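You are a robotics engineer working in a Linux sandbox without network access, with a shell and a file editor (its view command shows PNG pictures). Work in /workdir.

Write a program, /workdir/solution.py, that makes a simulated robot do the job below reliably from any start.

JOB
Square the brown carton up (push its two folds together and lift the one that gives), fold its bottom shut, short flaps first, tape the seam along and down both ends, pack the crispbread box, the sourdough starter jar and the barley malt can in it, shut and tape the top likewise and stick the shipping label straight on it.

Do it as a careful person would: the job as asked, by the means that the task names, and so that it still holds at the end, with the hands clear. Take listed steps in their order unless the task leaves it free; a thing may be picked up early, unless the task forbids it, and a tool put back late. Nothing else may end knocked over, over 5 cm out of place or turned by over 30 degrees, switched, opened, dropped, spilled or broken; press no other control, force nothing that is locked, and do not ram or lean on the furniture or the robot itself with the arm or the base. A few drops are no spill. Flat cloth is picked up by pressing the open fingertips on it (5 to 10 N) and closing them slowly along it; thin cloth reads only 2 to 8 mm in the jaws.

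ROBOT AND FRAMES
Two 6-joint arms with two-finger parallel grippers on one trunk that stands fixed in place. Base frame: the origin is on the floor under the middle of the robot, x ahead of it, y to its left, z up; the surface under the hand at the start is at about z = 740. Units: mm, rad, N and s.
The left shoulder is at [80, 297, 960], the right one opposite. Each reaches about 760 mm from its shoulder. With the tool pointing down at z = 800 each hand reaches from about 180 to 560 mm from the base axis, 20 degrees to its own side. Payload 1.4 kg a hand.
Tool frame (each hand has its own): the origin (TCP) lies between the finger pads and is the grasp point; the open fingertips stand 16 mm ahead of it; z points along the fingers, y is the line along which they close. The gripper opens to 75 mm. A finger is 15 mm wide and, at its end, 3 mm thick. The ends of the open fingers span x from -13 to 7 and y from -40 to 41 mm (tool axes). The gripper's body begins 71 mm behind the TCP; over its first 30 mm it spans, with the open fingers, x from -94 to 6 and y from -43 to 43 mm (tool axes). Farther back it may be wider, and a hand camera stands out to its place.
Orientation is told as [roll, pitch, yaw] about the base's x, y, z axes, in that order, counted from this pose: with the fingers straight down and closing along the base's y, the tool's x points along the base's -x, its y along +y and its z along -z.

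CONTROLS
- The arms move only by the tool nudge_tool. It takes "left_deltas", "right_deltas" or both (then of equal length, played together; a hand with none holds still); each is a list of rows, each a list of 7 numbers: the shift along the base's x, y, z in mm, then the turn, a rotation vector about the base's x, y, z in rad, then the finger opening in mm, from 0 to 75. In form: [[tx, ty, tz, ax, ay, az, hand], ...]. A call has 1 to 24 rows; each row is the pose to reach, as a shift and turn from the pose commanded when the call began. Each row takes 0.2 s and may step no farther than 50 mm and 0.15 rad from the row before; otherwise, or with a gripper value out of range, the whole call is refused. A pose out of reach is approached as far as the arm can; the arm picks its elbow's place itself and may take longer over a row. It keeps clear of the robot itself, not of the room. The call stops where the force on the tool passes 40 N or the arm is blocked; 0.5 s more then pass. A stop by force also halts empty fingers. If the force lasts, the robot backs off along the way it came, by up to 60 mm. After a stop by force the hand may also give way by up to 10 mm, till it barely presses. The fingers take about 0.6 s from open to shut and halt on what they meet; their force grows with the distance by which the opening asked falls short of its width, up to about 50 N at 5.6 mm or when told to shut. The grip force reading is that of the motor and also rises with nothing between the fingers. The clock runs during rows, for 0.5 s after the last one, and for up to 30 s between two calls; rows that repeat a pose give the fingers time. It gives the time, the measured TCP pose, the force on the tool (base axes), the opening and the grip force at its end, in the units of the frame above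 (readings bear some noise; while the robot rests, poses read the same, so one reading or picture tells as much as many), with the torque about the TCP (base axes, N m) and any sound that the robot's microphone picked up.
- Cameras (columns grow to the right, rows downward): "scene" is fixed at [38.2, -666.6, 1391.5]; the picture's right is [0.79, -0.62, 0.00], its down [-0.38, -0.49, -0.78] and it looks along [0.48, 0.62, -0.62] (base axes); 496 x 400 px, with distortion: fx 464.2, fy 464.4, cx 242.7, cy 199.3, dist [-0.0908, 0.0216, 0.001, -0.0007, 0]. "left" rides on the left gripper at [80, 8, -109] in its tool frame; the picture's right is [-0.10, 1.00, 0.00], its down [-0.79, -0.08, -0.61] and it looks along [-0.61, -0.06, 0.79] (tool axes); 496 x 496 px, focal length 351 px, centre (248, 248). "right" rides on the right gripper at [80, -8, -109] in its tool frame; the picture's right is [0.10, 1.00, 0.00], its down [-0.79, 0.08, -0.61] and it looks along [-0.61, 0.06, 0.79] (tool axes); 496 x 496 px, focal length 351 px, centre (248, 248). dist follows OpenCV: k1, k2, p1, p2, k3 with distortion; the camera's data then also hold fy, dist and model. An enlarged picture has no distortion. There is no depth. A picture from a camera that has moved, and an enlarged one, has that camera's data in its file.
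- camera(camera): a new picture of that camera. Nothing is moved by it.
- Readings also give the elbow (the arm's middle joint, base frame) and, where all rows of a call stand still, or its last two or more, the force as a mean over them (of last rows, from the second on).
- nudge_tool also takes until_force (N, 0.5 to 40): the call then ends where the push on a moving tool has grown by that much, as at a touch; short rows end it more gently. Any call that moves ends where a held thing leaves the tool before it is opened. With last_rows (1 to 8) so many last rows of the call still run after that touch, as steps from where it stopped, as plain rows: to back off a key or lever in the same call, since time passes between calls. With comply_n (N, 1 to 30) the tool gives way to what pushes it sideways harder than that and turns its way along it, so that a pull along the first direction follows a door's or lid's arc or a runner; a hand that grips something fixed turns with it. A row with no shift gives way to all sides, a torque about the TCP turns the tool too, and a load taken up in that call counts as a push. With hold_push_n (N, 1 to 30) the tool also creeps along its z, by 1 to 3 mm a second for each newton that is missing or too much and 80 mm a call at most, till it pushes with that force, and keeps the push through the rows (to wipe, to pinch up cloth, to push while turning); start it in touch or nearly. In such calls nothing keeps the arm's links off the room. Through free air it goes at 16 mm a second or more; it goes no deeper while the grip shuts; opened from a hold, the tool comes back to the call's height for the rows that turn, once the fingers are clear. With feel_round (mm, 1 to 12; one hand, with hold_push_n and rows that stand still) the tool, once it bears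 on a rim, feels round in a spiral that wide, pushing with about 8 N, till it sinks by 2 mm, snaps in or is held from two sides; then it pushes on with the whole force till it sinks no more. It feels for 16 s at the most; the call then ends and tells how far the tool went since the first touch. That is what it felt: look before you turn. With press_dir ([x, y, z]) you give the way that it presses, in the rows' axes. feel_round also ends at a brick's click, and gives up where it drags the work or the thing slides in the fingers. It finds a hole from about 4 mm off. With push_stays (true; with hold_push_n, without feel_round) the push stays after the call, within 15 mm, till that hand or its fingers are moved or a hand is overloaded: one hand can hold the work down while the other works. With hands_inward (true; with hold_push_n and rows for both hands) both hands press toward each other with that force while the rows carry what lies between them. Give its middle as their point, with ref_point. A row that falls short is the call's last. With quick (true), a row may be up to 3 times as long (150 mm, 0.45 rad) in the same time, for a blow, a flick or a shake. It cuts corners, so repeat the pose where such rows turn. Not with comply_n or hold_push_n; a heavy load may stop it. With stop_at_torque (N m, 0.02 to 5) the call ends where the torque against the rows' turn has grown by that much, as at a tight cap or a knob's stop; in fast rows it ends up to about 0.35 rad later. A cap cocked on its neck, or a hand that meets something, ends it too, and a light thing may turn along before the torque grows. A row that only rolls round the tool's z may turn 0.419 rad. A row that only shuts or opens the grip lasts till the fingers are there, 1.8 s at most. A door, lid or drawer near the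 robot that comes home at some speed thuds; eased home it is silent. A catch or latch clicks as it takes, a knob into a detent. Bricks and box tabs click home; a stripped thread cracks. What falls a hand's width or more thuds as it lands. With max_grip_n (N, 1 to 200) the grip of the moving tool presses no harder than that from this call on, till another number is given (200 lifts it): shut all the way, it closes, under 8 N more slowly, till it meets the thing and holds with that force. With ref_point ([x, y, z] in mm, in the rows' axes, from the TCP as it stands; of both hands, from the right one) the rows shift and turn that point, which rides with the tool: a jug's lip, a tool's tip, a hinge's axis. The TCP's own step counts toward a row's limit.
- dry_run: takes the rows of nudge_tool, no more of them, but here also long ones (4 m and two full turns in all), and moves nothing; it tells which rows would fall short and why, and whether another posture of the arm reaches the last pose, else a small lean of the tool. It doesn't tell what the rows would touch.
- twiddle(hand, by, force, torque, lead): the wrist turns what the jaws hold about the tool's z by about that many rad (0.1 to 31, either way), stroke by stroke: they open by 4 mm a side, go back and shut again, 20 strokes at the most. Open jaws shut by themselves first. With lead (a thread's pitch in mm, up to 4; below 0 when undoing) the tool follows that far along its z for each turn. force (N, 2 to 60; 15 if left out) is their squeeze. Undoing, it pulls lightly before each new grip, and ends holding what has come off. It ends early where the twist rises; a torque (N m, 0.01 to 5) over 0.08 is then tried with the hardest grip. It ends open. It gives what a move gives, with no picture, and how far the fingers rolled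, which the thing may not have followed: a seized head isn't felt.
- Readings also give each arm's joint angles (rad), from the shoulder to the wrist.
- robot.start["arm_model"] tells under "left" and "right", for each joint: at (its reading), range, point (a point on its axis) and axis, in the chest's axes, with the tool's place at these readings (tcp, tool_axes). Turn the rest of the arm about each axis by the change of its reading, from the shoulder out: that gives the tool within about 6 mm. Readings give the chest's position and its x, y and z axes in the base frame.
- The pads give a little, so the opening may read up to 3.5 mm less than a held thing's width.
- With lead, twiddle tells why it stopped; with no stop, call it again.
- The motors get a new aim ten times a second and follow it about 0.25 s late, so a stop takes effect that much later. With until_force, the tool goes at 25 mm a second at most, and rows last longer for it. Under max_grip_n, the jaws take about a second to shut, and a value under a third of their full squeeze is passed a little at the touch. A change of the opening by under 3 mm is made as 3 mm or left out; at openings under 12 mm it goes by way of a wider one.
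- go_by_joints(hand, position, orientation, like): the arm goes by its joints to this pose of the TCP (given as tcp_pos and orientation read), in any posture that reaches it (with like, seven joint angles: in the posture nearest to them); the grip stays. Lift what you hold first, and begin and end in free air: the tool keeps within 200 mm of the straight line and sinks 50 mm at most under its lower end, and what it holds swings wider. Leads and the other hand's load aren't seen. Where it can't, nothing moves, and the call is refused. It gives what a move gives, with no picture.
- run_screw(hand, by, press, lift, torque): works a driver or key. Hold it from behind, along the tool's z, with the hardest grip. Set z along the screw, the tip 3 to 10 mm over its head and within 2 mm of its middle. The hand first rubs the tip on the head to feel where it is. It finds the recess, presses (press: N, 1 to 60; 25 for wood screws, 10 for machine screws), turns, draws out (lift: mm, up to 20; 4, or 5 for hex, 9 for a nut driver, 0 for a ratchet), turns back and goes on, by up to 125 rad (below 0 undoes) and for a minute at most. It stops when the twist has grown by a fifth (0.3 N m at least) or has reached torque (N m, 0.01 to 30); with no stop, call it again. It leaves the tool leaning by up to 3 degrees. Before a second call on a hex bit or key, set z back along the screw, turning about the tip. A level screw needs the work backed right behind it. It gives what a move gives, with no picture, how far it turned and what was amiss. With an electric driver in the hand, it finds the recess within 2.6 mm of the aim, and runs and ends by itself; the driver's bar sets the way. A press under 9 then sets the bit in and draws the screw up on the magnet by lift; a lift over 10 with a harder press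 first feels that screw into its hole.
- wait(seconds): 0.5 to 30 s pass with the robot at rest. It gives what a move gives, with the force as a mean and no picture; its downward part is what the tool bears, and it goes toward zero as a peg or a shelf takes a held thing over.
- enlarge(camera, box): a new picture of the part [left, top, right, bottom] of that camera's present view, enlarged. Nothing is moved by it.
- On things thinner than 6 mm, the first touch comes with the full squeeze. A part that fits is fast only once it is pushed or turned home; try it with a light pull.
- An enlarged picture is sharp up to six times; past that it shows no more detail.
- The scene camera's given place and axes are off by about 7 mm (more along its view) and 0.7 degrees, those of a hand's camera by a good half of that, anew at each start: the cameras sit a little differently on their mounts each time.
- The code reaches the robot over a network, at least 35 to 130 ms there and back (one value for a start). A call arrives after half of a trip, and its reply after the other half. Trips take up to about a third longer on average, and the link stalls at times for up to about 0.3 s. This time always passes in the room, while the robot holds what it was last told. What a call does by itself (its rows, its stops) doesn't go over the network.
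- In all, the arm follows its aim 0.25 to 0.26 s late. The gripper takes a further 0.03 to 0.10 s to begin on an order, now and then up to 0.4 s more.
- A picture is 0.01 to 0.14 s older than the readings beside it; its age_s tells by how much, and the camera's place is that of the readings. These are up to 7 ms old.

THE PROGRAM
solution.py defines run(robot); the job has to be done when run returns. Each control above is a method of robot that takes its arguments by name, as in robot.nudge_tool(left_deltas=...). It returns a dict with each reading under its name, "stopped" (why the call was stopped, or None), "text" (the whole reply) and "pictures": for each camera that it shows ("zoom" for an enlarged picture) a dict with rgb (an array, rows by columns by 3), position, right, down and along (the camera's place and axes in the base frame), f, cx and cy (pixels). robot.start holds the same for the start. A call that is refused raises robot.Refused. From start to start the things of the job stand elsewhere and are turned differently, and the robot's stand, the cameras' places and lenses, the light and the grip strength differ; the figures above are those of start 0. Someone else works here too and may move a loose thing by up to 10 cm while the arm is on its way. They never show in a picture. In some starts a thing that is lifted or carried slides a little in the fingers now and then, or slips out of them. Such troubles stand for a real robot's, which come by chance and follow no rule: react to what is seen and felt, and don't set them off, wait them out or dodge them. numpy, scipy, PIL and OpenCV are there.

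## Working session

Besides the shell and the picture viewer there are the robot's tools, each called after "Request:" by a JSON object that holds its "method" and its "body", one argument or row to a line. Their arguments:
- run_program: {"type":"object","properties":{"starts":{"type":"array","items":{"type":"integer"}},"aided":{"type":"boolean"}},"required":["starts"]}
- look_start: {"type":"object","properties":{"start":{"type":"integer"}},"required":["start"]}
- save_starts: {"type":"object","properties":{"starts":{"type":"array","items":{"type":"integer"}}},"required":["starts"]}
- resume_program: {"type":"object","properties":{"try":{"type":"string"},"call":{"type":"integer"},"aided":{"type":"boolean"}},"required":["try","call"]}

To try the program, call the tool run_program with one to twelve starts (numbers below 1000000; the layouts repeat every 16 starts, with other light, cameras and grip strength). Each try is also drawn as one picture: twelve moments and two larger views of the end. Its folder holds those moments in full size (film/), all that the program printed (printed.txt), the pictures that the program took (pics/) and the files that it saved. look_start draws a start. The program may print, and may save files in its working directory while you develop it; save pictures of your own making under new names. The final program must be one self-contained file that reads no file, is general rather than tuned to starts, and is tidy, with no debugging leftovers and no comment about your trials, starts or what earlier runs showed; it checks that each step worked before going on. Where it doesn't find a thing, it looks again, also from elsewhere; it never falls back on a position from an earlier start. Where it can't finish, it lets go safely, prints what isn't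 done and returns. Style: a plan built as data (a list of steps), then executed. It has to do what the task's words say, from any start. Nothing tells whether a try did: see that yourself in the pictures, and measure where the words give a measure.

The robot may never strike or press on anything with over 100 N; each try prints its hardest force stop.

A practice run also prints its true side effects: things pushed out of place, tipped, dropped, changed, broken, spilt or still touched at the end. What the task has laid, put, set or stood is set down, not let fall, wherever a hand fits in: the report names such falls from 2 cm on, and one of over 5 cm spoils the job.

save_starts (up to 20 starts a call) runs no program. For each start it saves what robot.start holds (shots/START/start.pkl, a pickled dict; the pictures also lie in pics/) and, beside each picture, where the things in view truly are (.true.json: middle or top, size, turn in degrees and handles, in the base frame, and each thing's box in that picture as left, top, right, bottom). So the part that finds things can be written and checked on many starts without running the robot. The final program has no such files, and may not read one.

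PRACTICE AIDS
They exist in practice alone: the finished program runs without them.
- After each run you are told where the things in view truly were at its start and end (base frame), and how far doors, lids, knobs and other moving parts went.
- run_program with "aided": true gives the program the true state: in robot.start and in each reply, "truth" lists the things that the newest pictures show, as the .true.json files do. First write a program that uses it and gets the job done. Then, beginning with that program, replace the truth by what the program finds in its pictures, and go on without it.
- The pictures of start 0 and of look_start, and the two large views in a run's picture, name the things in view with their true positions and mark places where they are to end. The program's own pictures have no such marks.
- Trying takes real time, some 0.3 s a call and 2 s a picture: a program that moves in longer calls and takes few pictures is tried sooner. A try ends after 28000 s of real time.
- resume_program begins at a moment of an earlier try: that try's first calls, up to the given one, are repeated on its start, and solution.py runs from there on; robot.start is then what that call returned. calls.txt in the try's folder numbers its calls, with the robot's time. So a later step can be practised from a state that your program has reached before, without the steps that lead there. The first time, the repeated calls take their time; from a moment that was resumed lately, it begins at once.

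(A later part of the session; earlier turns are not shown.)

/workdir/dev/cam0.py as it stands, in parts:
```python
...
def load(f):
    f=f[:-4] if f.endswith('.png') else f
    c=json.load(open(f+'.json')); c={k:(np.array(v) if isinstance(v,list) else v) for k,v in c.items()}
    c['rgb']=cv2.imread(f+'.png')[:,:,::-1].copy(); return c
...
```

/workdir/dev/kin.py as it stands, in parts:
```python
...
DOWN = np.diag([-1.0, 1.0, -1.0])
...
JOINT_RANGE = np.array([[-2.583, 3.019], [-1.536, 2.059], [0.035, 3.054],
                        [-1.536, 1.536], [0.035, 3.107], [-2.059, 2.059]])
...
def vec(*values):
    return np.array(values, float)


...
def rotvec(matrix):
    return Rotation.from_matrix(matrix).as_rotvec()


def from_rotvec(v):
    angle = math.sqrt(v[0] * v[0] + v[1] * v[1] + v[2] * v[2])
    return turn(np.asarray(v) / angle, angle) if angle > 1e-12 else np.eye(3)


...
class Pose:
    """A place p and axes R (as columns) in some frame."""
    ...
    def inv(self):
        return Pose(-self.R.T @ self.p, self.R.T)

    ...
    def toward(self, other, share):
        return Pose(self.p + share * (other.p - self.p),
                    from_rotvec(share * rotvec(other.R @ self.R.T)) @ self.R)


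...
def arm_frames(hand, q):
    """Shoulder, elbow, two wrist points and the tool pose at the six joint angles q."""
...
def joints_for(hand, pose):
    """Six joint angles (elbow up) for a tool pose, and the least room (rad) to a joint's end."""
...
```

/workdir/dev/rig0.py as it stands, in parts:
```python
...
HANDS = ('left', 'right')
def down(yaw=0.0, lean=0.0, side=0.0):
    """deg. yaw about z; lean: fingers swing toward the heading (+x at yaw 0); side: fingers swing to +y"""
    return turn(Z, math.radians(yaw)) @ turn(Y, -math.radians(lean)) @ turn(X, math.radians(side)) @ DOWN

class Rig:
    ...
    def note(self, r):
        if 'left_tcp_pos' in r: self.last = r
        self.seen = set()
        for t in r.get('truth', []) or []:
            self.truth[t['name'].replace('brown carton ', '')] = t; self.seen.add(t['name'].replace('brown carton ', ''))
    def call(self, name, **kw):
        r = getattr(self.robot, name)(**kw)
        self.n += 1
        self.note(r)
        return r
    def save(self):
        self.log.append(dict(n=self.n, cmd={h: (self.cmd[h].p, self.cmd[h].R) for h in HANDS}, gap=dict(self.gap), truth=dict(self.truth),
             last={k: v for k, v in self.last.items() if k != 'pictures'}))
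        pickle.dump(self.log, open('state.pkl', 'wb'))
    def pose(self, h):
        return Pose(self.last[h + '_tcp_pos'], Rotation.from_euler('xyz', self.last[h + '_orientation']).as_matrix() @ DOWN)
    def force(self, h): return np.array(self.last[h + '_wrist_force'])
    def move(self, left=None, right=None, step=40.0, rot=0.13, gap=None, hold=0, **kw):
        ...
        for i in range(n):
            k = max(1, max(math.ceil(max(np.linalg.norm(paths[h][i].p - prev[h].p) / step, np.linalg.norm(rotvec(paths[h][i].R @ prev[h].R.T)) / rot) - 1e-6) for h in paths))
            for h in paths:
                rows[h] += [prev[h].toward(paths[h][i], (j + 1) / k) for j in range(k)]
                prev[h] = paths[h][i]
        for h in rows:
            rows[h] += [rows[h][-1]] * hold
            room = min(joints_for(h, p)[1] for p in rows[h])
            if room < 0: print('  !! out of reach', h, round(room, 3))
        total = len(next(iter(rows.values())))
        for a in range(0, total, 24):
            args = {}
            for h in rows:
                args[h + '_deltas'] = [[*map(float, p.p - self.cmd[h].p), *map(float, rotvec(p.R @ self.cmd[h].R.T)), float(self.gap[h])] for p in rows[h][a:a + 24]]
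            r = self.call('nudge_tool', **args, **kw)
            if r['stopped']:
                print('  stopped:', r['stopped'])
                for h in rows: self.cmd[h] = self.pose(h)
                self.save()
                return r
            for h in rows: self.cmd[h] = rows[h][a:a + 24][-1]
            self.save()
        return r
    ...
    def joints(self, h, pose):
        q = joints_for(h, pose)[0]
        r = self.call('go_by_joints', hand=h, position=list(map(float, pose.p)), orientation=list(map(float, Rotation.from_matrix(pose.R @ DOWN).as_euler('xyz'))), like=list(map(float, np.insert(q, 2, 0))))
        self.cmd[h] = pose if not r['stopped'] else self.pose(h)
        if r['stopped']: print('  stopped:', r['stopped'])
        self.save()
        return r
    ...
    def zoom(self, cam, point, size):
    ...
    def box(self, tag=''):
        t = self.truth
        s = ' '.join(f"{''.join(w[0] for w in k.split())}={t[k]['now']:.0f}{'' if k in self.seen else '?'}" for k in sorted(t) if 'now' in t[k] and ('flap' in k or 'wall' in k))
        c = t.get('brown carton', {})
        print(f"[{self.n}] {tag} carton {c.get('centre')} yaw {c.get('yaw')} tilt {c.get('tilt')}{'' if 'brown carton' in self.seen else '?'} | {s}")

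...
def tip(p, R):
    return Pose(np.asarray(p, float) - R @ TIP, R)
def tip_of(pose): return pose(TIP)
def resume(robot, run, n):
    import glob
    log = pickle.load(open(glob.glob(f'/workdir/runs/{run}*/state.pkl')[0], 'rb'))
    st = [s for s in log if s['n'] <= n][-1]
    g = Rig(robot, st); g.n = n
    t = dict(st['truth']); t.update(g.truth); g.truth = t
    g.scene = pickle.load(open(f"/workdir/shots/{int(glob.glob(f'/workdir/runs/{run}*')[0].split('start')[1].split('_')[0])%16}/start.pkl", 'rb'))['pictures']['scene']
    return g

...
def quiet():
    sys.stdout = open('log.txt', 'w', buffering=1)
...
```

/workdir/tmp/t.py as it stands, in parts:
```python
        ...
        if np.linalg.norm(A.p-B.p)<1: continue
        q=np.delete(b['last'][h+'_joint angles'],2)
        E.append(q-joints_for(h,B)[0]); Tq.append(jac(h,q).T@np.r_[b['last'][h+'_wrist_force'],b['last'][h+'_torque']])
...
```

```bash
cd /workdir; cat > dev/rig1.py <<'EOF'
from rig0 import *
import glob
DEAD = vec(6, 18.5, 17, 28, 21, 22) / 1000
def weight_torque(h, q):
    def V(q):
        sh, el, wr, ce, T = arm_frames(h, q)
        return 9.81e-3*(1.47*(sh[2]+el[2])/2+0.98*(el[2]+wr[2])/2+0.47*wr[2]+0.40*ce[2]+0.37*T((-44,0,-130))[2]+0.5*T((-35,0,-80))[2])
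    v0 = V(q)
    return np.array([-(V(q+e*1e-5)-v0)/1e-5 for e in np.eye(6)])
FLEX = vec(0, 2.0, 2.0, 5, 5, 0) / 1000
class Rig(Rig):
    def __init__(self, robot, cal, state=None):
        self.robot = robot; self.last = robot.start; self.truth = {}; self.note(robot.start)
        self.cal = pickle.load(open(f'/workdir/dev/cal_{cal}.pkl', 'rb')); self.calname = cal
        self.scene = pickle.load(open(f'/workdir/shots/{cal}/start.pkl', 'rb'))['pictures']['scene']
        self.aim = {h: self.read(h) for h in HANDS}
        self.cmd = {h: self.pose(h) for h in HANDS}
        self.slack = {h: np.zeros(6) for h in HANDS}
        self.gap = {h: 75.0 for h in HANDS}
        self.n = 0; self.log = []
        if state:
            self.n = state['n']; t = dict(state['truth']); t.update(self.truth); self.truth = t
            for h in HANDS:
                self.cmd[h] = Pose(*state['cmd'][h]); self.aim[h] = Pose(*state['aim'][h]); self.gap[h] = state['gap'][h]; self.slack[h] = state['slack'][h]
    def save(self):
        self.log.append(dict(n=self.n, cal=self.calname, cmd={h: (self.cmd[h].p, self.cmd[h].R) for h in HANDS}, aim={h: (self.aim[h].p, self.aim[h].R) for h in HANDS}, slack=dict(self.slack), gap=dict(self.gap), truth=dict(self.truth), last={k: v for k, v in self.last.items() if k != 'pictures'}))
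        pickle.dump(self.log, open('state.pkl', 'wb'))
    def q(self, h): return np.delete(self.last[h + '_joint angles'], 2)
    def read(self, h): return Pose(self.last[h + '_tcp_pos'], Rotation.from_euler('xyz', self.last[h + '_orientation']).as_matrix() @ DOWN)
    def bias(self, h, q): return self.cal[h][:6] / 1000 + FLEX * weight_torque(h, q)
    def pose(self, h):
        q = joints_for(h, self.read(h))[0]
        return arm_frames(h, q + self.bias(h, q))[-1]
    def move(self, left=None, right=None, step=35.0, rot=0.1, gap=None, hold=0, ff=1.0, **kw):
        paths = {h: (p if isinstance(p, list) else [p]) for h, p in (('left', left), ('right', right)) if p is not None}
        still = set()
        for h, g in (gap or {}).items():
            self.gap[h] = g
            if h not in paths: paths[h] = [self.cmd[h]]; still.add(h)
        n = max(len(p) for p in paths.values())
        for h in paths: paths[h] = paths[h] + [paths[h][-1]] * (n - len(paths[h]))
        rows = {h: [] for h in paths}; prev = {h: self.cmd[h] for h in paths}
        for i in range(n):
            k = max(1, max(math.ceil(max(np.linalg.norm(paths[h][i].p - prev[h].p) / step, np.linalg.norm(rotvec(paths[h][i].R @ prev[h].R.T)) / rot) - 1e-6) for h in paths))
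            for h in paths:
                rows[h] += [prev[h].toward(paths[h][i], (j + 1) / k) for j in range(k)]; prev[h] = paths[h][i]
        aims = {}; slacks = {}
        for h in rows:
            rows[h] += [rows[h][-1]] * hold
            aims[h] = []; slacks[h] = []; s = self.slack[h].copy(); q0 = joints_for(h, self.cmd[h])[0]; worst = 1
            for P in rows[h]:
                q, room = joints_for(h, P); s = np.clip(s + (q - q0) / 0.002, -1, 1); q0 = q
                qc = q - self.bias(h, q) + ff * s * DEAD
                worst = min(worst, room + 1 if room > -0.14 else room, np.min(qc - JOINT_RANGE[:, 0]), np.min(JOINT_RANGE[:, 1] - qc))
                qc = np.clip(qc, JOINT_RANGE[:, 0] + 0.01, JOINT_RANGE[:, 1] - 0.01)
                aims[h].append(self.aim[h] if h in still else arm_frames(h, qc)[-1]); slacks[h].append(s)
            if worst < 0: print('  !! out of reach', h, round(worst, 3), 'q', q)
        seq = []; prev = dict(self.aim)
        for i in range(len(next(iter(rows.values())))):
            k = max(1, max(math.ceil(max(np.linalg.norm(aims[h][i].p - prev[h].p) / 49, np.linalg.norm(rotvec(aims[h][i].R @ prev[h].R.T)) / 0.147)) for h in rows))
            for j in range(k): seq.append((i, {h: prev[h].toward(aims[h][i], (j + 1) / k) for h in rows}))
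            prev = {h: aims[h][i] for h in rows}
        for a in range(0, len(seq), 24):
            part = seq[a:a + 24]
            args = {h + '_deltas': [[*map(float, p[h].p - self.aim[h].p), *map(float, rotvec(p[h].R @ self.aim[h].R.T)), float(self.gap[h])] for _, p in part] for h in rows}
            r = self.call('nudge_tool', **args, **kw)
            if r['stopped']:
                print('  stopped:', r['stopped'])
                for h in rows: self.aim[h] = self.read(h); self.cmd[h] = self.pose(h); self.slack[h] = np.zeros(6)
                self.save(); return r
            i = part[-1][0]
            for h in rows: self.aim[h] = part[-1][1][h]; self.cmd[h] = rows[h][i]; self.slack[h] = slacks[h][i]
            self.save()
        return r
    def joints(self, h, pose):
        q = joints_for(h, pose)[0]; s = np.clip((q - joints_for(h, self.pose(h))[0]) / 0.01, -1, 1)
        qc = np.clip(q - self.bias(h, q) + s * DEAD, JOINT_RANGE[:, 0] + 0.03, JOINT_RANGE[:, 1] - 0.03); A = arm_frames(h, qc)[-1]
        r = self.call('go_by_joints', hand=h, position=list(map(float, A.p)), orientation=list(map(float, Rotation.from_matrix(A.R @ DOWN).as_euler('xyz'))), like=list(map(float, np.insert(qc, 2, 0))))
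        self.aim[h] = A; self.cmd[h] = pose; self.slack[h] = s
        if r['stopped']: print('  stopped:', r['stopped']); self.aim[h] = self.read(h); self.cmd[h] = self.pose(h)
        self.save(); return r
    def show(self, tag='', hands=HANDS):
        for h in hands:
            m = self.pose(h); f = lambda v: '[' + ' '.join('%.1f' % x for x in v) + ']'
            print(f"[{self.n}] {tag} {h[0]} tip={f(tip_of(m))} e={f(m.p - self.cmd[h].p)} eR={f(np.degrees(rotvec(m.R @ self.cmd[h].R.T)))} F={f(self.force(h))} gap={self.last[h + '_finger_gap']}")
        for k in self.last:
            if 'sound' in k or 'hear' in k: print('   ', k, self.last[k])
    def box(self, tag=''):
        t = self.truth
        s = ' '.join(f"{''.join(w[0] for w in k.split())}={t[k]['now']:.0f}{'' if k in self.seen else '?'}" for k in sorted(t) if 'now' in t[k] and ('flap' in k or 'wall' in k))
        c = t.get('brown carton', {})
        print(f"[{self.n}] {tag} C{c.get('centre')} y{c.get('yaw')} t{c.get('tilt')}{'' if 'brown carton' in self.seen else '?'} | {s}".replace('.0', ''))
def resume(robot, run, n):
    log = pickle.load(open(glob.glob(f'/workdir/runs/{run}*/state.pkl')[0], 'rb'))
    st = [s for s in log if s['n'] <= n][-1]
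    assert st['n'] == n, st['n']
    return Rig(robot, st['cal'], st)
EOF
cat > dev/cal3.py <<'EOF'
import sys; sys.path.insert(0,'/workdir/dev')
from rig1 import *
from scipy.optimize import least_squares
D=pickle.load(open('tmp/cal.pkl','rb'))
for run in D:
  cal={}
  for h in HANDS:
    S=[d for d in D[run] if d['h']==h and d['e']<0.4 and d['k']>90]
    T=[weight_torque(h,d['q'])*FLEX for d in S]
    def res(x):
        r=[]
        for d,t in zip(S,T):
            C=arm_frames(h,d['q']+x[:6]/1000+t)[-1]*arm_frames(h,d['q'])[-1].inv()*Pose(*d['C0'])*Pose(x[6:9],from_rotvec(x[9:12]/1000)); Ct=Pose(*d['C'])
            r+=[*(C.p-Ct.p),*(rotvec(C.R@Ct.R.T)*300)]
        return np.r_[r,x[:6]/50,x[6:9]/3,x[9:12]/5]
    r=least_squares(res,np.zeros(12),loss='soft_l1'); cal[h]=r.x; print(run,h,r.x,r.fun.std())
  pickle.dump(cal,open(f"dev/cal_{run.split('start')[1]}.pkl",'wb'))
EOF
python3 dev/cal3.py
cat > solution.py <<'EOF'
import sys; sys.path.insert(0,'/workdir/dev')
from rig1 import *
def run(robot):
    quiet(); g=Rig(robot,4); t0=time.time()
    RL=down(0,30,-35); RR=down(0,20,35)
    g.joints('left',tip((400,215,900),RL)); g.joints('right',tip((440,-205,900),RR)); g.show()
    g.move(left=tip((430,200,770),RL),right=tip((450,-200,770),RR),gap={'left':0,'right':0},step=25); g.show()
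    g.move(left=tip((430,200,741),RL),right=tip((450,-200,741),RR),step=8); g.show()
    g.move(left=tip((430,186,741),RL),right=tip((450,-186,741),RR),step=4); g.show(); g.box()
    g.move(left=tip((430,183,741),RL),right=tip((450,-175,742),RR),step=4); g.show(); g.box()
    for th in (5,10,20,30,45,60,75,90):
        a=math.radians(th); r=135
        g.move(right=tip((450,-35-r*math.cos(a),743+r*math.sin(a)-4),RR),step=6); g.show(th); g.box(th)
        if th in (10,45,90): g.zoom('scene',(445,0,780),600)
    print(time.time()-t0)
EOF
```

```text
006_start4 left [-25.57  -6.44 -22.68  34.52 -33.9   47.44   1.    -2.19  -2.18  -6.01  -3.34  -4.51] 1.5822426639007583
006_start4 right [  8.31 -44.43  28.48 -73.33 -16.06 -16.26   1.92  -0.69  -1.38  -1.34  -4.97  -5.57] 1.46441726901923
006_start9 left [  4.16 -21.74   4.08 -31.56   0.21  19.17  -2.6    4.62  -3.25   3.95  -1.51  -0.38] 1.0122814256916044
006_start9 right [ 12.7  -57.03  42.73 -90.62  -5.18  12.82   3.79  -2.79  -1.63 -10.41  -6.05  -6.22] 1.7513633323616997
```

Request:
{"method": "run_program", "body": {
  "starts": [4],
  "aided": true
}}

```text
start 4: the program ran to its end; ended at 21 s after 17 calls; force stops 0; side effects: none; picture: runs/008_start4/film.png
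truly, at the start (base frame, mm): crispbread box middle [374.0, 374.0, 773.0], turned -178.0 degrees; brown carton inside top [400.0, 75.0, 818.0], turned -90.0 degrees; sourdough starter jar middle [333.0, -216.0, 776.0], turned -179.0 degrees; barley malt can middle [304.0, -420.0, 775.0], turned 76.0 degrees; shipping label middle [520.0, 345.0, 815.0], turned -90.0 degrees; brown carton back bottom flap middle [356.0, -75.0, 751.0], turned to 0.0 degrees (shut 90.0, open 0.0); brown carton front bottom flap middle [356.0, 75.0, 742.0], turned to 0.0 degrees (shut 90.0, open 0.0); brown carton back wall middle [445.0, -75.0, 751.0], turned to 178.0 degrees (shut 90.0, open 0.0); brown carton left bottom flap middle [360.0, 110.0, 748.0], turned to 0.0 degrees (shut 90.0, open 0.0); brown carton left wall middle [445.0, 110.0, 748.0], turned to 2.0 degrees (shut 90.0, open 0.0); brown carton back top flap middle [534.0, -75.0, 751.0], turned to 0.0 degrees (shut 90.0, open 0.0); brown carton left top flap middle [530.0, 110.0, 748.0], turned to 0.0 degrees (shut 90.0, open 0.0); brown carton front top flap middle [534.0, 75.0, 742.0], turned to 0.0 degrees (shut 90.0, open 0.0); label feeder middle [546.0, 345.0, 777.0], turned -90.0 degrees; bakery door lever middle [139.0, 586.0, 1021.0], turned to -0.0 degrees (shut 0.0, open 40.0)
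truly, at the end (base frame, mm): crispbread box middle [374.0, 374.0, 773.0], turned -178.0 degrees; brown carton inside top [402.0, 84.0, 818.0], turned -91.0 degrees; sourdough starter jar middle [333.0, -216.0, 776.0], turned -179.0 degrees; barley malt can middle [304.0, -420.0, 775.0], turned 76.0 degrees; shipping label middle [520.0, 345.0, 815.0], turned -90.0 degrees; brown carton left wall middle [447.0, 118.0, 748.0], turned to 2.0 degrees (shut 90.0, open 0.0); brown carton left bottom flap middle [362.0, 120.0, 748.0], turned to 0.0 degrees (shut 90.0, open 0.0); brown carton back wall middle [443.0, -67.0, 751.0], turned to 178.0 degrees (shut 90.0, open 0.0); brown carton front bottom flap middle [358.0, 85.0, 742.0], turned to 0.0 degrees (shut 90.0, open 0.0); brown carton left top flap middle [532.0, 116.0, 748.0], turned to 0.0 degrees (shut 90.0, open 0.0); brown carton right wall middle [442.0, -102.0, 744.0], turned to 2.0 degrees (shut 90.0, open 0.0); brown carton back bottom flap middle [354.0, -65.0, 751.0], turned to 0.0 degrees (shut 90.0, open 0.0); brown carton back top flap middle [532.0, -69.0, 751.0], turned to 0.0 degrees (shut 90.0, open 0.0); brown carton right bottom flap middle [357.0, -100.0, 744.0], turned to -0.0 degrees (shut 90.0, open 0.0); brown carton front top flap middle [535.0, 81.0, 742.0], turned to 0.0 degrees (shut 90.0, open 0.0); brown carton right top flap middle [527.0, -104.0, 744.0], turned to -0.0 degrees (shut 90.0, open 0.0)
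truly, parts that move: brown carton back bottom flap turns from 90 (shut) to 0 (open) degrees: 0 at the start, 0 to 0 on the way, 0 at the end; brown carton front bottom flap turns from 90 (shut) to 0 (open) degrees: 0 at the start, 0 to 0 on the way, 0 at the end; brown carton back wall turns from 90 (shut) to 0 (open) degrees: 178 at the start, 178 to 178 on the way, 178 at the end; brown carton left bottom flap turns from 90 (shut) to 0 (open) degrees: 0 at the start, 0 to 0 on the way, 0 at the end; brown carton left wall turns from 90 (shut) to 0 (open) degrees: 2 at the start, 2 to 2 on the way, 2 at the end; brown carton back top flap turns from 90 (shut) to 0 (open) degrees: 0 at the start, 0 to 0 on the way, 0 at the end; brown carton left top flap turns from 90 (shut) to 0 (open) degrees: 0 at the start, 0 to 0 on the way, 0 at the end; brown carton front top flap turns from 90 (shut) to 0 (open) degrees: 0 at the start, 0 to 0 on the way, 0 at the end
```

```bash
cd /workdir; cat $(ls -dt runs/*|head -1)/log.txt; dev/mont.py last
```

```text
[2]  l tip=[399.3 215.8 898.9] e=[-0.7 0.8 -1.1] eR=[0.0 -0.2 -0.3] F=[3.2 1.5 -0.1] gap=75.0
[2]  r tip=[438.1 -212.9 896.1] e=[-1.8 -7.3 -3.4] eR=[-1.5 2.0 -2.3] F=[-0.7 0.2 2.0] gap=75.0
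[3]  l tip=[425.9 201.5 767.8] e=[-4.0 1.4 -2.0] eR=[0.1 1.4 0.6] F=[-3.9 1.0 1.9] gap=0.0
[3]  r tip=[447.7 -202.6 768.8] e=[-2.3 -2.5 -1.1] eR=[-0.0 0.5 -0.6] F=[0.3 -0.6 2.6] gap=0.0
[4]  l tip=[426.3 201.2 743.5] e=[-3.7 1.0 2.7] eR=[-0.1 1.0 1.0] F=[-2.1 3.8 9.0] gap=0.0
[4]  r tip=[448.7 -201.4 743.9] e=[-1.3 -1.4 2.9] eR=[0.1 0.3 -0.5] F=[-0.4 -1.0 5.7] gap=0.0
[5]  l tip=[427.2 199.1 743.4] e=[-2.8 12.8 2.6] eR=[-0.5 1.8 2.6] F=[-2.7 10.2 12.7] gap=0.0
[5]  r tip=[449.1 -200.8 743.8] e=[-1.0 -14.6 3.0] eR=[0.1 1.4 -2.2] F=[0.7 -7.9 7.3] gap=0.0
[5]  CNone yNone tNone? | bbf=0 btf=0 bw=178 fbf=0 ftf=0 lbf=0 ltf=0 lw=2
[6]  l tip=[427.3 198.8 743.3] e=[-2.8 15.4 2.6] eR=[-0.5 2.0 3.0] F=[-4.7 12.2 14.5] gap=0.0
[6]  r tip=[449.9 -177.7 744.2] e=[-0.2 -2.6 2.2] eR=[0.0 -0.1 -0.5] F=[2.8 -1.4 0.0] gap=0.0
[6]  CNone yNone tNone? | bbf=0 btf=0 bw=178 fbf=0 ftf=0 lbf=0 ltf=0 lw=2
[7] 5 l tip=[427.3 198.8 743.3] e=[-2.8 15.4 2.6] eR=[-0.5 2.0 3.0] F=[-3.9 13.0 13.8] gap=0.0
[7] 5 r tip=[446.0 -172.6 744.0] e=[-3.9 -3.0 -6.5] eR=[-0.4 1.1 -0.8] F=[3.6 -0.5 -3.1] gap=0.0
[7] 5 CNone yNone tNone? | bbf=0 btf=0 bw=178 fbf=0 ftf=0 lbf=0 ltf=0 lw=2
[8] 10 l tip=[427.3 198.8 743.3] e=[-2.8 15.4 2.6] eR=[-0.5 2.0 3.0] F=[-4.1 12.4 14.7] gap=0.0
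[8] 10 r tip=[444.3 -171.6 755.2] e=[-5.5 -3.4 -6.9] eR=[-0.4 1.6 -0.8] F=[-0.3 -0.6 -3.1] gap=0.0
[8] 10 CNone yNone tNone? | bbf=0 btf=0 bw=178 fbf=0 ftf=0 lbf=0 ltf=0 lw=2
[10] 20 l tip=[427.3 198.8 743.3] e=[-2.8 15.4 2.6] eR=[-0.5 2.0 3.0] F=[-3.5 12.1 14.0] gap=0.0
[10] 20 r tip=[447.1 -163.3 779.6] e=[-2.8 -1.3 -5.5] eR=[0.0 1.0 -0.6] F=[-0.5 -0.8 -3.9] gap=0.0
[10] 20 CNone yNone tNone? | bbf=0 btf=0 bw=178 fbf=0 ftf=0 lbf=0 ltf=0 lw=2 rw=2
[11] 30 l tip=[427.2 198.8 743.3] e=[-2.9 15.4 2.6] eR=[-0.4 2.0 3.0] F=[-3.5 11.9 14.5] gap=0.0
[11] 30 r tip=[446.3 -154.0 799.9] e=[-3.5 -2.0 -6.5] eR=[0.1 1.4 -0.5] F=[-0.5 -0.9 -3.3] gap=0.0
[11] 30 CNone yNone tNone? | bbf=0 btf=0 bw=178 fbf=0 ftf=0 lbf=0 ltf=0 lw=2 rw=2
[12] 45 l tip=[427.2 198.8 743.3] e=[-2.9 15.4 2.6] eR=[-0.4 2.0 3.0] F=[-3.8 12.8 14.5] gap=0.0
[12] 45 r tip=[446.3 -132.2 828.1] e=[-3.5 -1.7 -6.2] eR=[0.1 1.6 -0.4] F=[0.4 0.0 -3.2] gap=0.0
[12] 45 CNone yNone tNone? | bbf=0 btf=0 bw=178 fbf=0 ftf=0 lbf=0 ltf=0 lw=2 rw=2
[14] 60 l tip=[427.2 198.8 743.4] e=[-2.9 15.4 2.7] eR=[-0.4 2.0 3.0] F=[-4.5 12.1 14.7] gap=0.0
[14] 60 r tip=[446.3 -103.8 848.4] e=[-3.4 -1.3 -7.3] eR=[-0.1 1.6 -0.2] F=[0.4 -1.0 -3.4] gap=0.0
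[14] 60 CNone yNone tNone? | bbf=0 btf=0 bw=178 fbf=0 ftf=0 lbf=0 ltf=0 lw=2 rbf=-0 rtf=-0 rw=2
[15] 75 l tip=[427.2 198.8 743.4] e=[-2.9 15.4 2.7] eR=[-0.3 2.0 3.1] F=[-4.3 12.6 13.7] gap=0.0
[15] 75 r tip=[445.0 -73.2 859.2] e=[-4.7 -3.2 -9.9] eR=[-0.4 1.8 -0.2] F=[-1.5 -1.6 -2.4] gap=0.0
[15] 75 CNone yNone tNone? | bbf=0 btf=0 bw=178 fbf=0 ftf=0 lbf=0 ltf=0 lw=2 rbf=-0 rtf=-0 rw=2
[16] 90 l tip=[427.2 198.8 743.4] e=[-2.9 15.4 2.7] eR=[-0.3 2.0 3.1] F=[-4.2 12.2 13.7] gap=0.0
[16] 90 r tip=[449.3 -35.8 875.6] e=[-0.7 -0.8 1.5] eR=[0.3 0.1 -0.3] F=[-5.7 -2.3 -0.1] gap=0.0
[16] 90 CNone yNone tNone? | bbf=0 btf=0 bw=178 fbf=0 ftf=0 lbf=0 ltf=0 lw=2 rbf=-0 rtf=-0 rw=2
34.309953689575195
/workdir/runs/008_start4 3 (1488, 394)
```

View /workdir/tmp/a.png

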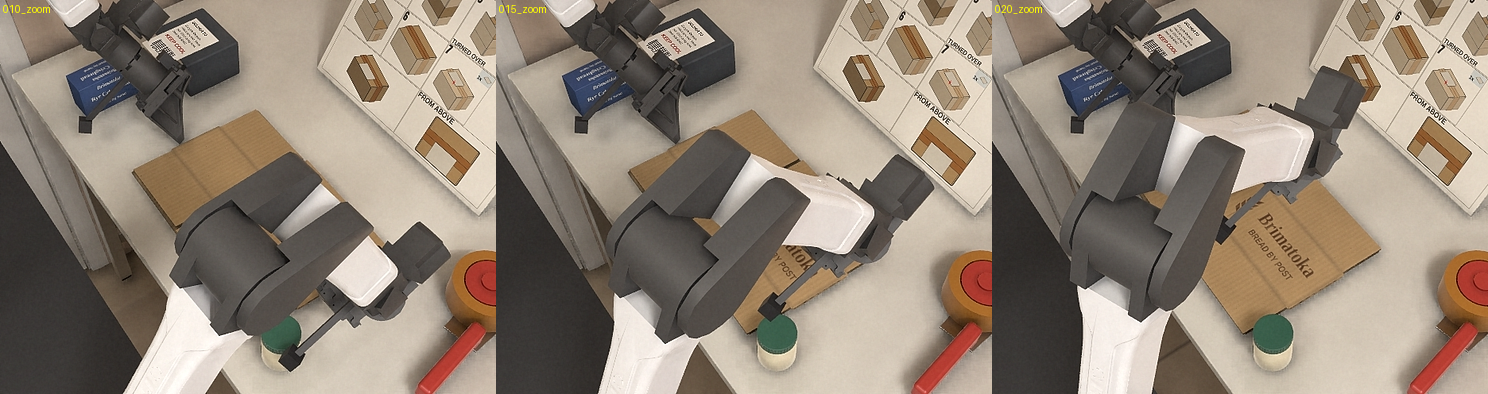

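```bash
cd /workdir; cat > solution.py <<'EOF'
import sys; sys.path.insert(0,'/workdir/dev')
from rig1 import *
def run(robot):
    quiet(); g=Rig(robot,4); t0=time.time()
    RL=down(0,30,-35); RR=down(0,20,35)
    g.joints('left',tip((400,215,900),RL)); g.joints('right',tip((440,-205,900),RR))
    g.move(left=tip((440,190,770),RL),right=tip((450,-200,770),RR),gap={'left':0,'right':0},step=25)
    g.move(left=tip((440,190,742),RL),right=tip((450,-200,748),RR),step=8); g.show()
    g.move(right=tip((450,-175,748),RR),step=4); g.show(); g.box()
    g.move(right=tip((450,-165,750),RR),step=4); g.show(); g.box()
    for th in (5,10,20,30,45,60,75,90):
        a=math.radians(th); r=132
        g.move(right=tip((450,-33-r*math.cos(a),747+r*math.sin(a)),RR),step=6); g.show(th,['right']); g.box(th)
        if th in (10,45,90): g.zoom('scene',(445,0,780),600)
    g.show()
    print(time.time()-t0)
EOF
cat > dev/l <<'EOF'
#!/bin/bash
d=$(ls -dt /workdir/runs/*|head -1); echo $d; cat $d/log.txt; tail -5 $d/printed.txt
EOF
chmod +x dev/l
```

```text
(no output)
```

Request:
{"method": "run_program", "body": {
  "starts": [4],
  "aided": true
}}

```text
start 4: the program ran to its end; ended at 21 s after 17 calls; force stops 0; side effects: pk carton right is still touched; pk carton left is still touched; picture: runs/009_start4/film.png
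truly, at the start (base frame, mm): crispbread box middle [374.0, 374.0, 773.0], turned -178.0 degrees; brown carton inside top [400.0, 75.0, 818.0], turned -90.0 degrees; sourdough starter jar middle [333.0, -216.0, 776.0], turned -179.0 degrees; barley malt can middle [304.0, -420.0, 775.0], turned 76.0 degrees; shipping label middle [520.0, 345.0, 815.0], turned -90.0 degrees; brown carton back bottom flap middle [356.0, -75.0, 751.0], turned to 0.0 degrees (shut 90.0, open 0.0); brown carton front bottom flap middle [356.0, 75.0, 742.0], turned to 0.0 degrees (shut 90.0, open 0.0); brown carton back wall middle [445.0, -75.0, 751.0], turned to 178.0 degrees (shut 90.0, open 0.0); brown carton left bottom flap middle [360.0, 110.0, 748.0], turned to 0.0 degrees (shut 90.0, open 0.0); brown carton left wall middle [445.0, 110.0, 748.0], turned to 2.0 degrees (shut 90.0, open 0.0); brown carton back top flap middle [534.0, -75.0, 751.0], turned to 0.0 degrees (shut 90.0, open 0.0); brown carton left top flap middle [530.0, 110.0, 748.0], turned to 0.0 degrees (shut 90.0, open 0.0); brown carton front top flap middle [534.0, 75.0, 742.0], turned to 0.0 degrees (shut 90.0, open 0.0); label feeder middle [546.0, 345.0, 777.0], turned -90.0 degrees; bakery door lever middle [139.0, 586.0, 1021.0], turned to -0.0 degrees (shut 0.0, open 40.0)
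truly, at the end (base frame, mm): crispbread box middle [374.0, 374.0, 773.0], turned -178.0 degrees; brown carton inside top [422.0, 143.0, 851.0], turned -86.0 degrees; sourdough starter jar middle [333.0, -216.0, 776.0], turned -179.0 degrees; barley malt can middle [304.0, -420.0, 775.0], turned 76.0 degrees; shipping label middle [520.0, 345.0, 815.0], turned -90.0 degrees; brown carton left wall middle [465.0, 155.0, 773.0], turned to 2.0 degrees (shut 90.0, open 0.0); brown carton right wall middle [479.0, -54.0, 843.0], turned to 2.0 degrees (shut 90.0, open 0.0); brown carton right bottom flap middle [394.0, -59.0, 843.0], turned to -0.0 degrees (shut 90.0, open 0.0); brown carton left bottom flap middle [381.0, 150.0, 773.0], turned to 0.0 degrees (shut 90.0, open 0.0); brown carton left top flap middle [550.0, 160.0, 773.0], turned to 0.0 degrees (shut 90.0, open 0.0); brown carton back wall middle [476.0, -18.0, 837.0], turned to 178.0 degrees (shut 90.0, open 0.0); brown carton back bottom flap middle [388.0, -24.0, 837.0], turned to 0.0 degrees (shut 90.0, open 0.0); brown carton front bottom flap middle [379.0, 114.0, 778.0], turned to 0.0 degrees (shut 90.0, open 0.0); label feeder middle [546.0, 345.0, 777.0], turned -90.0 degrees; brown carton back top flap middle [565.0, -13.0, 837.0], turned to 0.0 degrees (shut 90.0, open 0.0); red tape gun middle [589.0, -336.0, 769.0], turned 10.0 degrees
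truly, parts that move: brown carton back bottom flap turns from 90 (shut) to 0 (open) degrees: 0 at the start, 0 to 0 on the way, 0 at the end; brown carton front bottom flap turns from 90 (shut) to 0 (open) degrees: 0 at the start, 0 to 0 on the way, 0 at the end; brown carton back wall turns from 90 (shut) to 0 (open) degrees: 178 at the start, 178 to 178 on the way, 178 at the end; brown carton left bottom flap turns from 90 (shut) to 0 (open) degrees: 0 at the start, 0 to 0 on the way, 0 at the end; brown carton left wall turns from 90 (shut) to 0 (open) degrees: 2 at the start, 2 to 2 on the way, 2 at the end; brown carton back top flap turns from 90 (shut) to 0 (open) degrees: 0 at the start, 0 to 0 on the way, 0 at the end; brown carton left top flap turns from 90 (shut) to 0 (open) degrees: 0 at the start, 0 to 0 on the way, 0 at the end; brown carton front top flap turns from 90 (shut) to 0 (open) degrees: 0 at the start, 0 to 0 on the way, -0 at the end
```

```bash
cd /workdir; dev/l; dev/mont.py last
```

```text
/workdir/runs/009_start4
[4]  l tip=[437.1 191.2 743.6] e=[-2.9 1.0 1.7] eR=[0.1 0.7 0.8] F=[-0.9 3.1 6.9] gap=0.0
[4]  r tip=[449.0 -201.3 749.0] e=[-1.0 -1.3 1.1] eR=[-0.0 0.2 -0.5] F=[0.2 0.0 2.9] gap=0.0
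[5]  l tip=[437.1 191.2 743.5] e=[-2.9 1.0 1.6] eR=[-0.0 0.7 0.9] F=[-1.4 3.4 6.6] gap=0.0
[5]  r tip=[449.6 -178.0 748.1] e=[-0.5 -2.9 0.1] eR=[-0.1 -0.1 -0.6] F=[2.5 -0.8 0.4] gap=0.0
[5]  CNone yNone tNone? | bbf=0 btf=0 bw=178 fbf=0 ftf=0 lbf=0 ltf=0 lw=2
[6]  l tip=[437.1 191.3 743.5] e=[-2.9 1.1 1.6] eR=[-0.0 0.8 1.0] F=[-1.6 3.2 8.0] gap=0.0
[6]  r tip=[449.4 -174.1 746.3] e=[-0.7 -8.7 -3.5] eR=[-1.1 0.5 -1.4] F=[3.3 -3.8 -1.2] gap=0.0
[6]  CNone yNone tNone? | bbf=0 btf=0 bw=178 fbf=0 ftf=0 lbf=0 ltf=0 lw=2
[7] 5 r tip=[442.7 -174.2 745.8] e=[-7.1 -9.3 -12.2] eR=[-1.4 2.2 -1.5] F=[-0.1 -2.2 -3.9] gap=0.0
[7] 5 CNone yNone tNone? | bbf=0 btf=0 bw=178 fbf=0 ftf=0 lbf=0 ltf=0 lw=2
[8] 10 r tip=[448.4 -173.8 760.2] e=[-1.7 -10.3 -9.3] eR=[-1.7 1.1 -1.6] F=[-1.2 -2.6 -3.9] gap=0.0
[8] 10 CNone yNone tNone? | bbf=0 btf=0 bw=178 fbf=0 ftf=0 lbf=0 ltf=0 lw=2
[10] 20 r tip=[448.7 -172.2 779.9] e=[-1.3 -14.4 -11.7] eR=[-2.7 1.2 -1.8] F=[-0.8 -3.7 -4.2] gap=0.0
[10] 20 CNone yNone tNone? | bbf=0 btf=0 bw=178 fbf=0 ftf=0 lbf=0 ltf=0 lw=2 rw=2
[11] 30 r tip=[451.1 -169.3 799.6] e=[0.9 -20.9 -12.7] eR=[-3.7 0.9 -2.4] F=[0.4 -5.5 -3.7] gap=0.0
[11] 30 CNone yNone tNone? | bbf=0 btf=0 bw=178 fbf=0 ftf=0 lbf=0 ltf=0 lw=2 rw=2
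[12] 45 r tip=[457.4 -163.7 825.8] e=[6.8 -35.5 -13.6] eR=[-6.5 0.2 -4.1] F=[0.4 -8.3 -1.9] gap=0.0
[12] 45 CNone yNone tNone? | bbf=0 btf=0 bw=178 fbf=0 ftf=0 lbf=0 ltf=0 lw=2 rw=2
[14] 60 r tip=[467.3 -155.1 845.3] e=[16.1 -53.2 -14.9] eR=[-9.8 -1.5 -6.3] F=[1.5 -13.0 -0.1] gap=0.0
[14] 60 CNone yNone tNone? | bbf=0 btf=0 bw=178 fbf=0 ftf=-0 lbf=0 ltf=0 lw=2 rbf=-0 rw=2
[15] 75 r tip=[472.4 -137.3 855.3] e=[21.0 -66.5 -17.9] eR=[-12.1 -2.0 -7.8] F=[-1.9 -17.2 2.3] gap=0.0
[15] 75 CNone yNone tNone? | bbf=0 btf=0 bw=178 fbf=0 ftf=-0 lbf=0 ltf=0 lw=2 rbf=-0 rw=2
[16] 90 r tip=[483.9 -115.8 868.3] e=[31.8 -78.5 -9.7] eR=[-13.4 -4.2 -9.8] F=[-4.8 -20.3 5.0] gap=0.0
[16] 90 CNone yNone tNone? | bbf=0 btf=0 bw=178 fbf=0 ftf=-0 lbf=0 ltf=0 lw=2 rbf=-0 rw=2
[17]  l tip=[466.9 223.0 744.0] e=[25.2 31.0 1.9] eR=[5.2 -4.9 6.3] F=[-1.9 8.9 6.8] gap=0.0
[17]  r tip=[483.9 -115.8 868.3] e=[31.8 -78.5 -9.7] eR=[-13.4 -4.2 -9.8] F=[-4.8 -20.3 5.0] gap=0.0
49.00097107887268
/workdir/runs/009_start4 3 (1488, 394)
```

View /workdir/tmp/a.png

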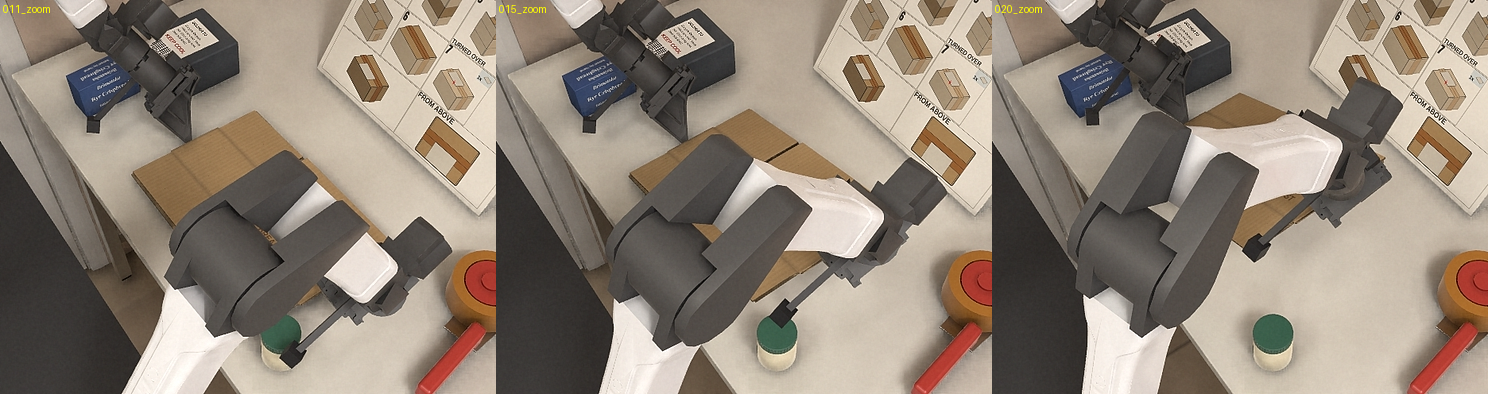

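```bash
cd /workdir; cat >> dev/rig1.py <<'EOF'
def jac(h,q):
    T=arm_frames(h,q)[-1]; J=[]
    for e in np.eye(6):
        U=arm_frames(h,q+e*1e-5)[-1]; J.append(np.r_[(U.p-T.p)/1000,rotvec(U.R@T.R.T)]/1e-5)
    return np.array(J).T
EOF
cat > tmp/t.py <<'EOF'
import sys; sys.path.insert(0,'dev')
from rig1 import *
for run,h in (('009_start4','right'),('008_start4','left')):
  log=pickle.load(open(f'runs/{run}/state.pkl','rb'))
  for b in log[2:]:
    q=np.delete(b['last'][h+'_joint angles'],2); W=np.r_[b['last'][h+'_wrist_force'],b['last'][h+'_torque']]
    if b['n'] in (3,4,5,8,12,14,15,16): print(b['n'],(q-joints_for(h,Pose(*b['aim'][h]))[0])*1000,jac(h,q).T@W, W)
EOF
python3 tmp/t.py
```

```text
3 [-13.6  -20.02 -11.66  41.2  -19.4  -19.35] [-0.23 -0.95 -0.6  -0.08 -0.19 -0.02] [ 0.3  -0.8   2.6   0.05  0.02  0.09]
4 [ -9.6  -25.83  -9.96  27.05 -19.4  -14.35] [ 0.06 -1.01 -0.55 -0.03 -0.35  0.06] [0.2  0.   2.9  0.07 0.06 0.08]
5 [-13.78   2.56  -6.39  21.68 -17.93 -19.5 ] [-0.51 -0.57 -0.99 -0.45  0.09 -0.02] [ 2.5  -0.8   0.4   0.05  0.09  0.06]
8 [-22.43  32.02  23.83 -27.79   7.9  -19.57] [-0.78  1.56  1.21  0.29  0.58 -0.28] [-1.2  -2.6  -3.9   0.05 -0.11  0.07]
12 [-52.75  26.09  19.36  -1.59  90.   -49.79] [-3.15  0.68  0.6   0.1   1.36 -0.51] [ 0.4  -8.3  -1.9  -0.03 -0.12  0.1 ]
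14 [-72.83  16.4   20.56   1.25 152.31 -66.73] [-5.27  0.05  0.22  0.11  2.1  -0.67] [  1.5  -13.    -0.1   -0.12  -0.1    0.07]
15 [-89.28 -16.14  23.86  17.42 191.33 -80.26] [-6.55 -0.5   1.16  1.08  2.45 -0.82] [ -1.9  -17.2    2.3   -0.12  -0.16   0.06]
16 [-104.08  -47.68   25.8    70.82  227.35  -89.08] [-7.43 -1.24  1.85  2.06  2.6  -0.94] [ -4.8  -20.3    5.    -0.16  -0.05   0.1 ]
3 [ -8.78 -18.12  17.15  45.64 -15.59 -13.91] [ 0.1   0.16  1.31  0.78 -0.27  0.06] [-3.9   1.    1.9  -0.04  0.1  -0.1 ]
4 [ -7.78 -35.86  -5.37  42.63 -15.59  -4.91] [-1.11 -2.51 -0.72 -0.09 -0.31  0.1 ] [-2.1   3.8   9.   -0.02  0.12 -0.06]
5 [-44.08 -34.26 -11.43  63.46 -23.96  -9.41] [-3.3  -3.58 -1.09 -0.18  0.26 -0.08] [-2.7  10.2  12.7   0.    0.17 -0.12]
8 [-52.14 -36.53 -10.47  68.05 -25.65 -10.77] [-3.94 -3.92 -0.83  0.01  0.31 -0.07] [-4.1  12.4  14.7  -0.04  0.22 -0.14]
12 [-52.14 -36.53 -10.47  68.05 -23.65 -10.77] [-4.16 -3.9  -0.9  -0.02  0.42 -0.07] [-3.8  12.8  14.5  -0.04  0.23 -0.1 ]
14 [-52.14 -36.53  -9.47  66.05 -21.65 -10.77] [-3.8  -3.87 -0.69  0.06  0.28 -0.09] [-4.5  12.1  14.7  -0.01  0.19 -0.14]
15 [-50.14 -36.53  -9.47  66.05 -21.65 -10.77] [-4.02 -3.56 -0.56  0.1   0.44 -0.11] [-4.3  12.6  13.7  -0.02  0.19 -0.12]
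16 [-50.14 -37.53  -9.47  66.05 -21.65 -10.77] [-3.83 -3.59 -0.62  0.07  0.37 -0.14] [-4.2  12.2  13.7  -0.01  0.19 -0.17]
```

```bash
cd /workdir; cat > solution.py <<'EOF'
import sys; sys.path.insert(0,'/workdir/dev')
from rig1 import *
def run(robot):
    quiet(); g=resume(robot,'009',6); t0=time.time()
    z=[[0,0,0,0,0,0,0]]*6
    for f in (10,15,20,25,30,30):
        r=g.call('nudge_tool',left_deltas=z,right_deltas=z,hold_push_n=f,hands_inward=True); g.save()
        print(f,r['stopped'],r['clock'],[l for l in r['text'].split('\n') if not l.startswith(('left_','right_','chest','clock'))]); g.show(); g.box()
        if g.truth['left wall']['now']>10: break
    g.zoom('scene',(445,0,780),600)
    print(time.time()-t0)
EOF
```

```text
(no output)
```

Request:
{"method": "resume_program", "body": {
  "try": "009_start4",
  "call": 6,
  "aided": true
}}

```text
start 4: the program ran to its end; ended at 19 s after 7 calls; force stops 1, the hardest at 41 N; side effects: pk carton is still touched; pk carton right is still touched; picture: runs/010_start4/film.png
truly, at the start (base frame, mm): crispbread box middle [374.0, 374.0, 773.0], turned -178.0 degrees; brown carton inside top [400.0, 75.0, 818.0], turned -90.0 degrees; sourdough starter jar middle [333.0, -216.0, 776.0], turned -179.0 degrees; barley malt can middle [304.0, -420.0, 775.0], turned 76.0 degrees; shipping label middle [520.0, 345.0, 815.0], turned -90.0 degrees; brown carton back bottom flap middle [356.0, -75.0, 751.0], turned to 0.0 degrees (shut 90.0, open 0.0); brown carton front bottom flap middle [356.0, 75.0, 742.0], turned to 0.0 degrees (shut 90.0, open 0.0); brown carton back wall middle [445.0, -75.0, 751.0], turned to 178.0 degrees (shut 90.0, open 0.0); brown carton left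 bottom flap middle [360.0, 110.0, 748.0], turned to 0.0 degrees (shut 90.0, open 0.0); brown carton left wall middle [445.0, 110.0, 748.0], turned to 2.0 degrees (shut 90.0, open 0.0); brown carton back top flap middle [534.0, -75.0, 751.0], turned to 0.0 degrees (shut 90.0, open 0.0); brown carton left top flap middle [530.0, 110.0, 748.0], turned to 0.0 degrees (shut 90.0, open 0.0); brown carton front top flap middle [534.0, 75.0, 742.0], turned to 0.0 degrees (shut 90.0, open 0.0); label feeder middle [546.0, 345.0, 777.0], turned -90.0 degrees; bakery door lever middle [139.0, 586.0, 1021.0], turned to -0.0 degrees (shut 0.0, open 40.0)
truly, at the end (base frame, mm): crispbread box middle [374.0, 374.0, 773.0], turned -178.0 degrees; brown carton inside top [415.0, 82.0, 819.0], turned -93.0 degrees; sourdough starter jar middle [333.0, -214.0, 776.0], turned 180.0 degrees; barley malt can middle [304.0, -420.0, 775.0], turned 76.0 degrees; shipping label middle [520.0, 345.0, 815.0], turned -90.0 degrees; brown carton left wall middle [461.0, 115.0, 748.0], turned to 2.0 degrees (shut 90.0, open 0.0); brown carton left bottom flap middle [376.0, 119.0, 748.0], turned to 0.0 degrees (shut 90.0, open 0.0); brown carton back wall middle [452.0, -70.0, 751.0], turned to 178.0 degrees (shut 90.0, open 0.0); brown carton left top flap middle [546.0, 111.0, 748.0], turned to 0.0 degrees (shut 90.0, open 0.0); brown carton front bottom flap middle [370.0, 84.0, 742.0], turned to 0.1 degrees (shut 90.0, open 0.0); brown carton back bottom flap middle [363.0, -66.0, 751.0], turned to 0.0 degrees (shut 90.0, open 0.0); brown carton back top flap middle [541.0, -74.0, 751.0], turned to 0.0 degrees (shut 90.0, open 0.0); brown carton front top flap middle [548.0, 75.0, 742.0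], turned to 0.0 degrees (shut 90.0, open 0.0); label feeder middle [546.0, 345.0, 777.0], turned -90.0 degrees; red tape gun middle [589.0, -336.0, 769.0], turned 10.0 degrees; carton leaflet middle [824.0, 0.0, 873.0], turned -90.0 degrees
truly, parts that move: brown carton back bottom flap turns from 90 (shut) to 0 (open) degrees: 0 at the start, 0 to 0 on the way, 0 at the end; brown carton front bottom flap turns from 90 (shut) to 0 (open) degrees: 0 at the start, 0 to 0.1 on the way, 0.1 at the end; brown carton back wall turns from 90 (shut) to 0 (open) degrees: 178 at the start, 178 to 178 on the way, 178 at the end; brown carton left bottom flap turns from 90 (shut) to 0 (open) degrees: 0 at the start, 0 to 0 on the way, 0 at the end; brown carton left wall turns from 90 (shut) to 0 (open) degrees: 2 at the start, 2 to 2 on the way, 2 at the end; brown carton back top flap turns from 90 (shut) to 0 (open) degrees: 0 at the start, 0 to 0 on the way, 0 at the end; brown carton left top flap turns from 90 (shut) to 0 (open) degrees: 0 at the start, 0 to 0 on the way, 0 at the end; brown carton front top flap turns from 90 (shut) to 0 (open) degrees: 0 at the start, 0 to 0 on the way, 0 at the end
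```

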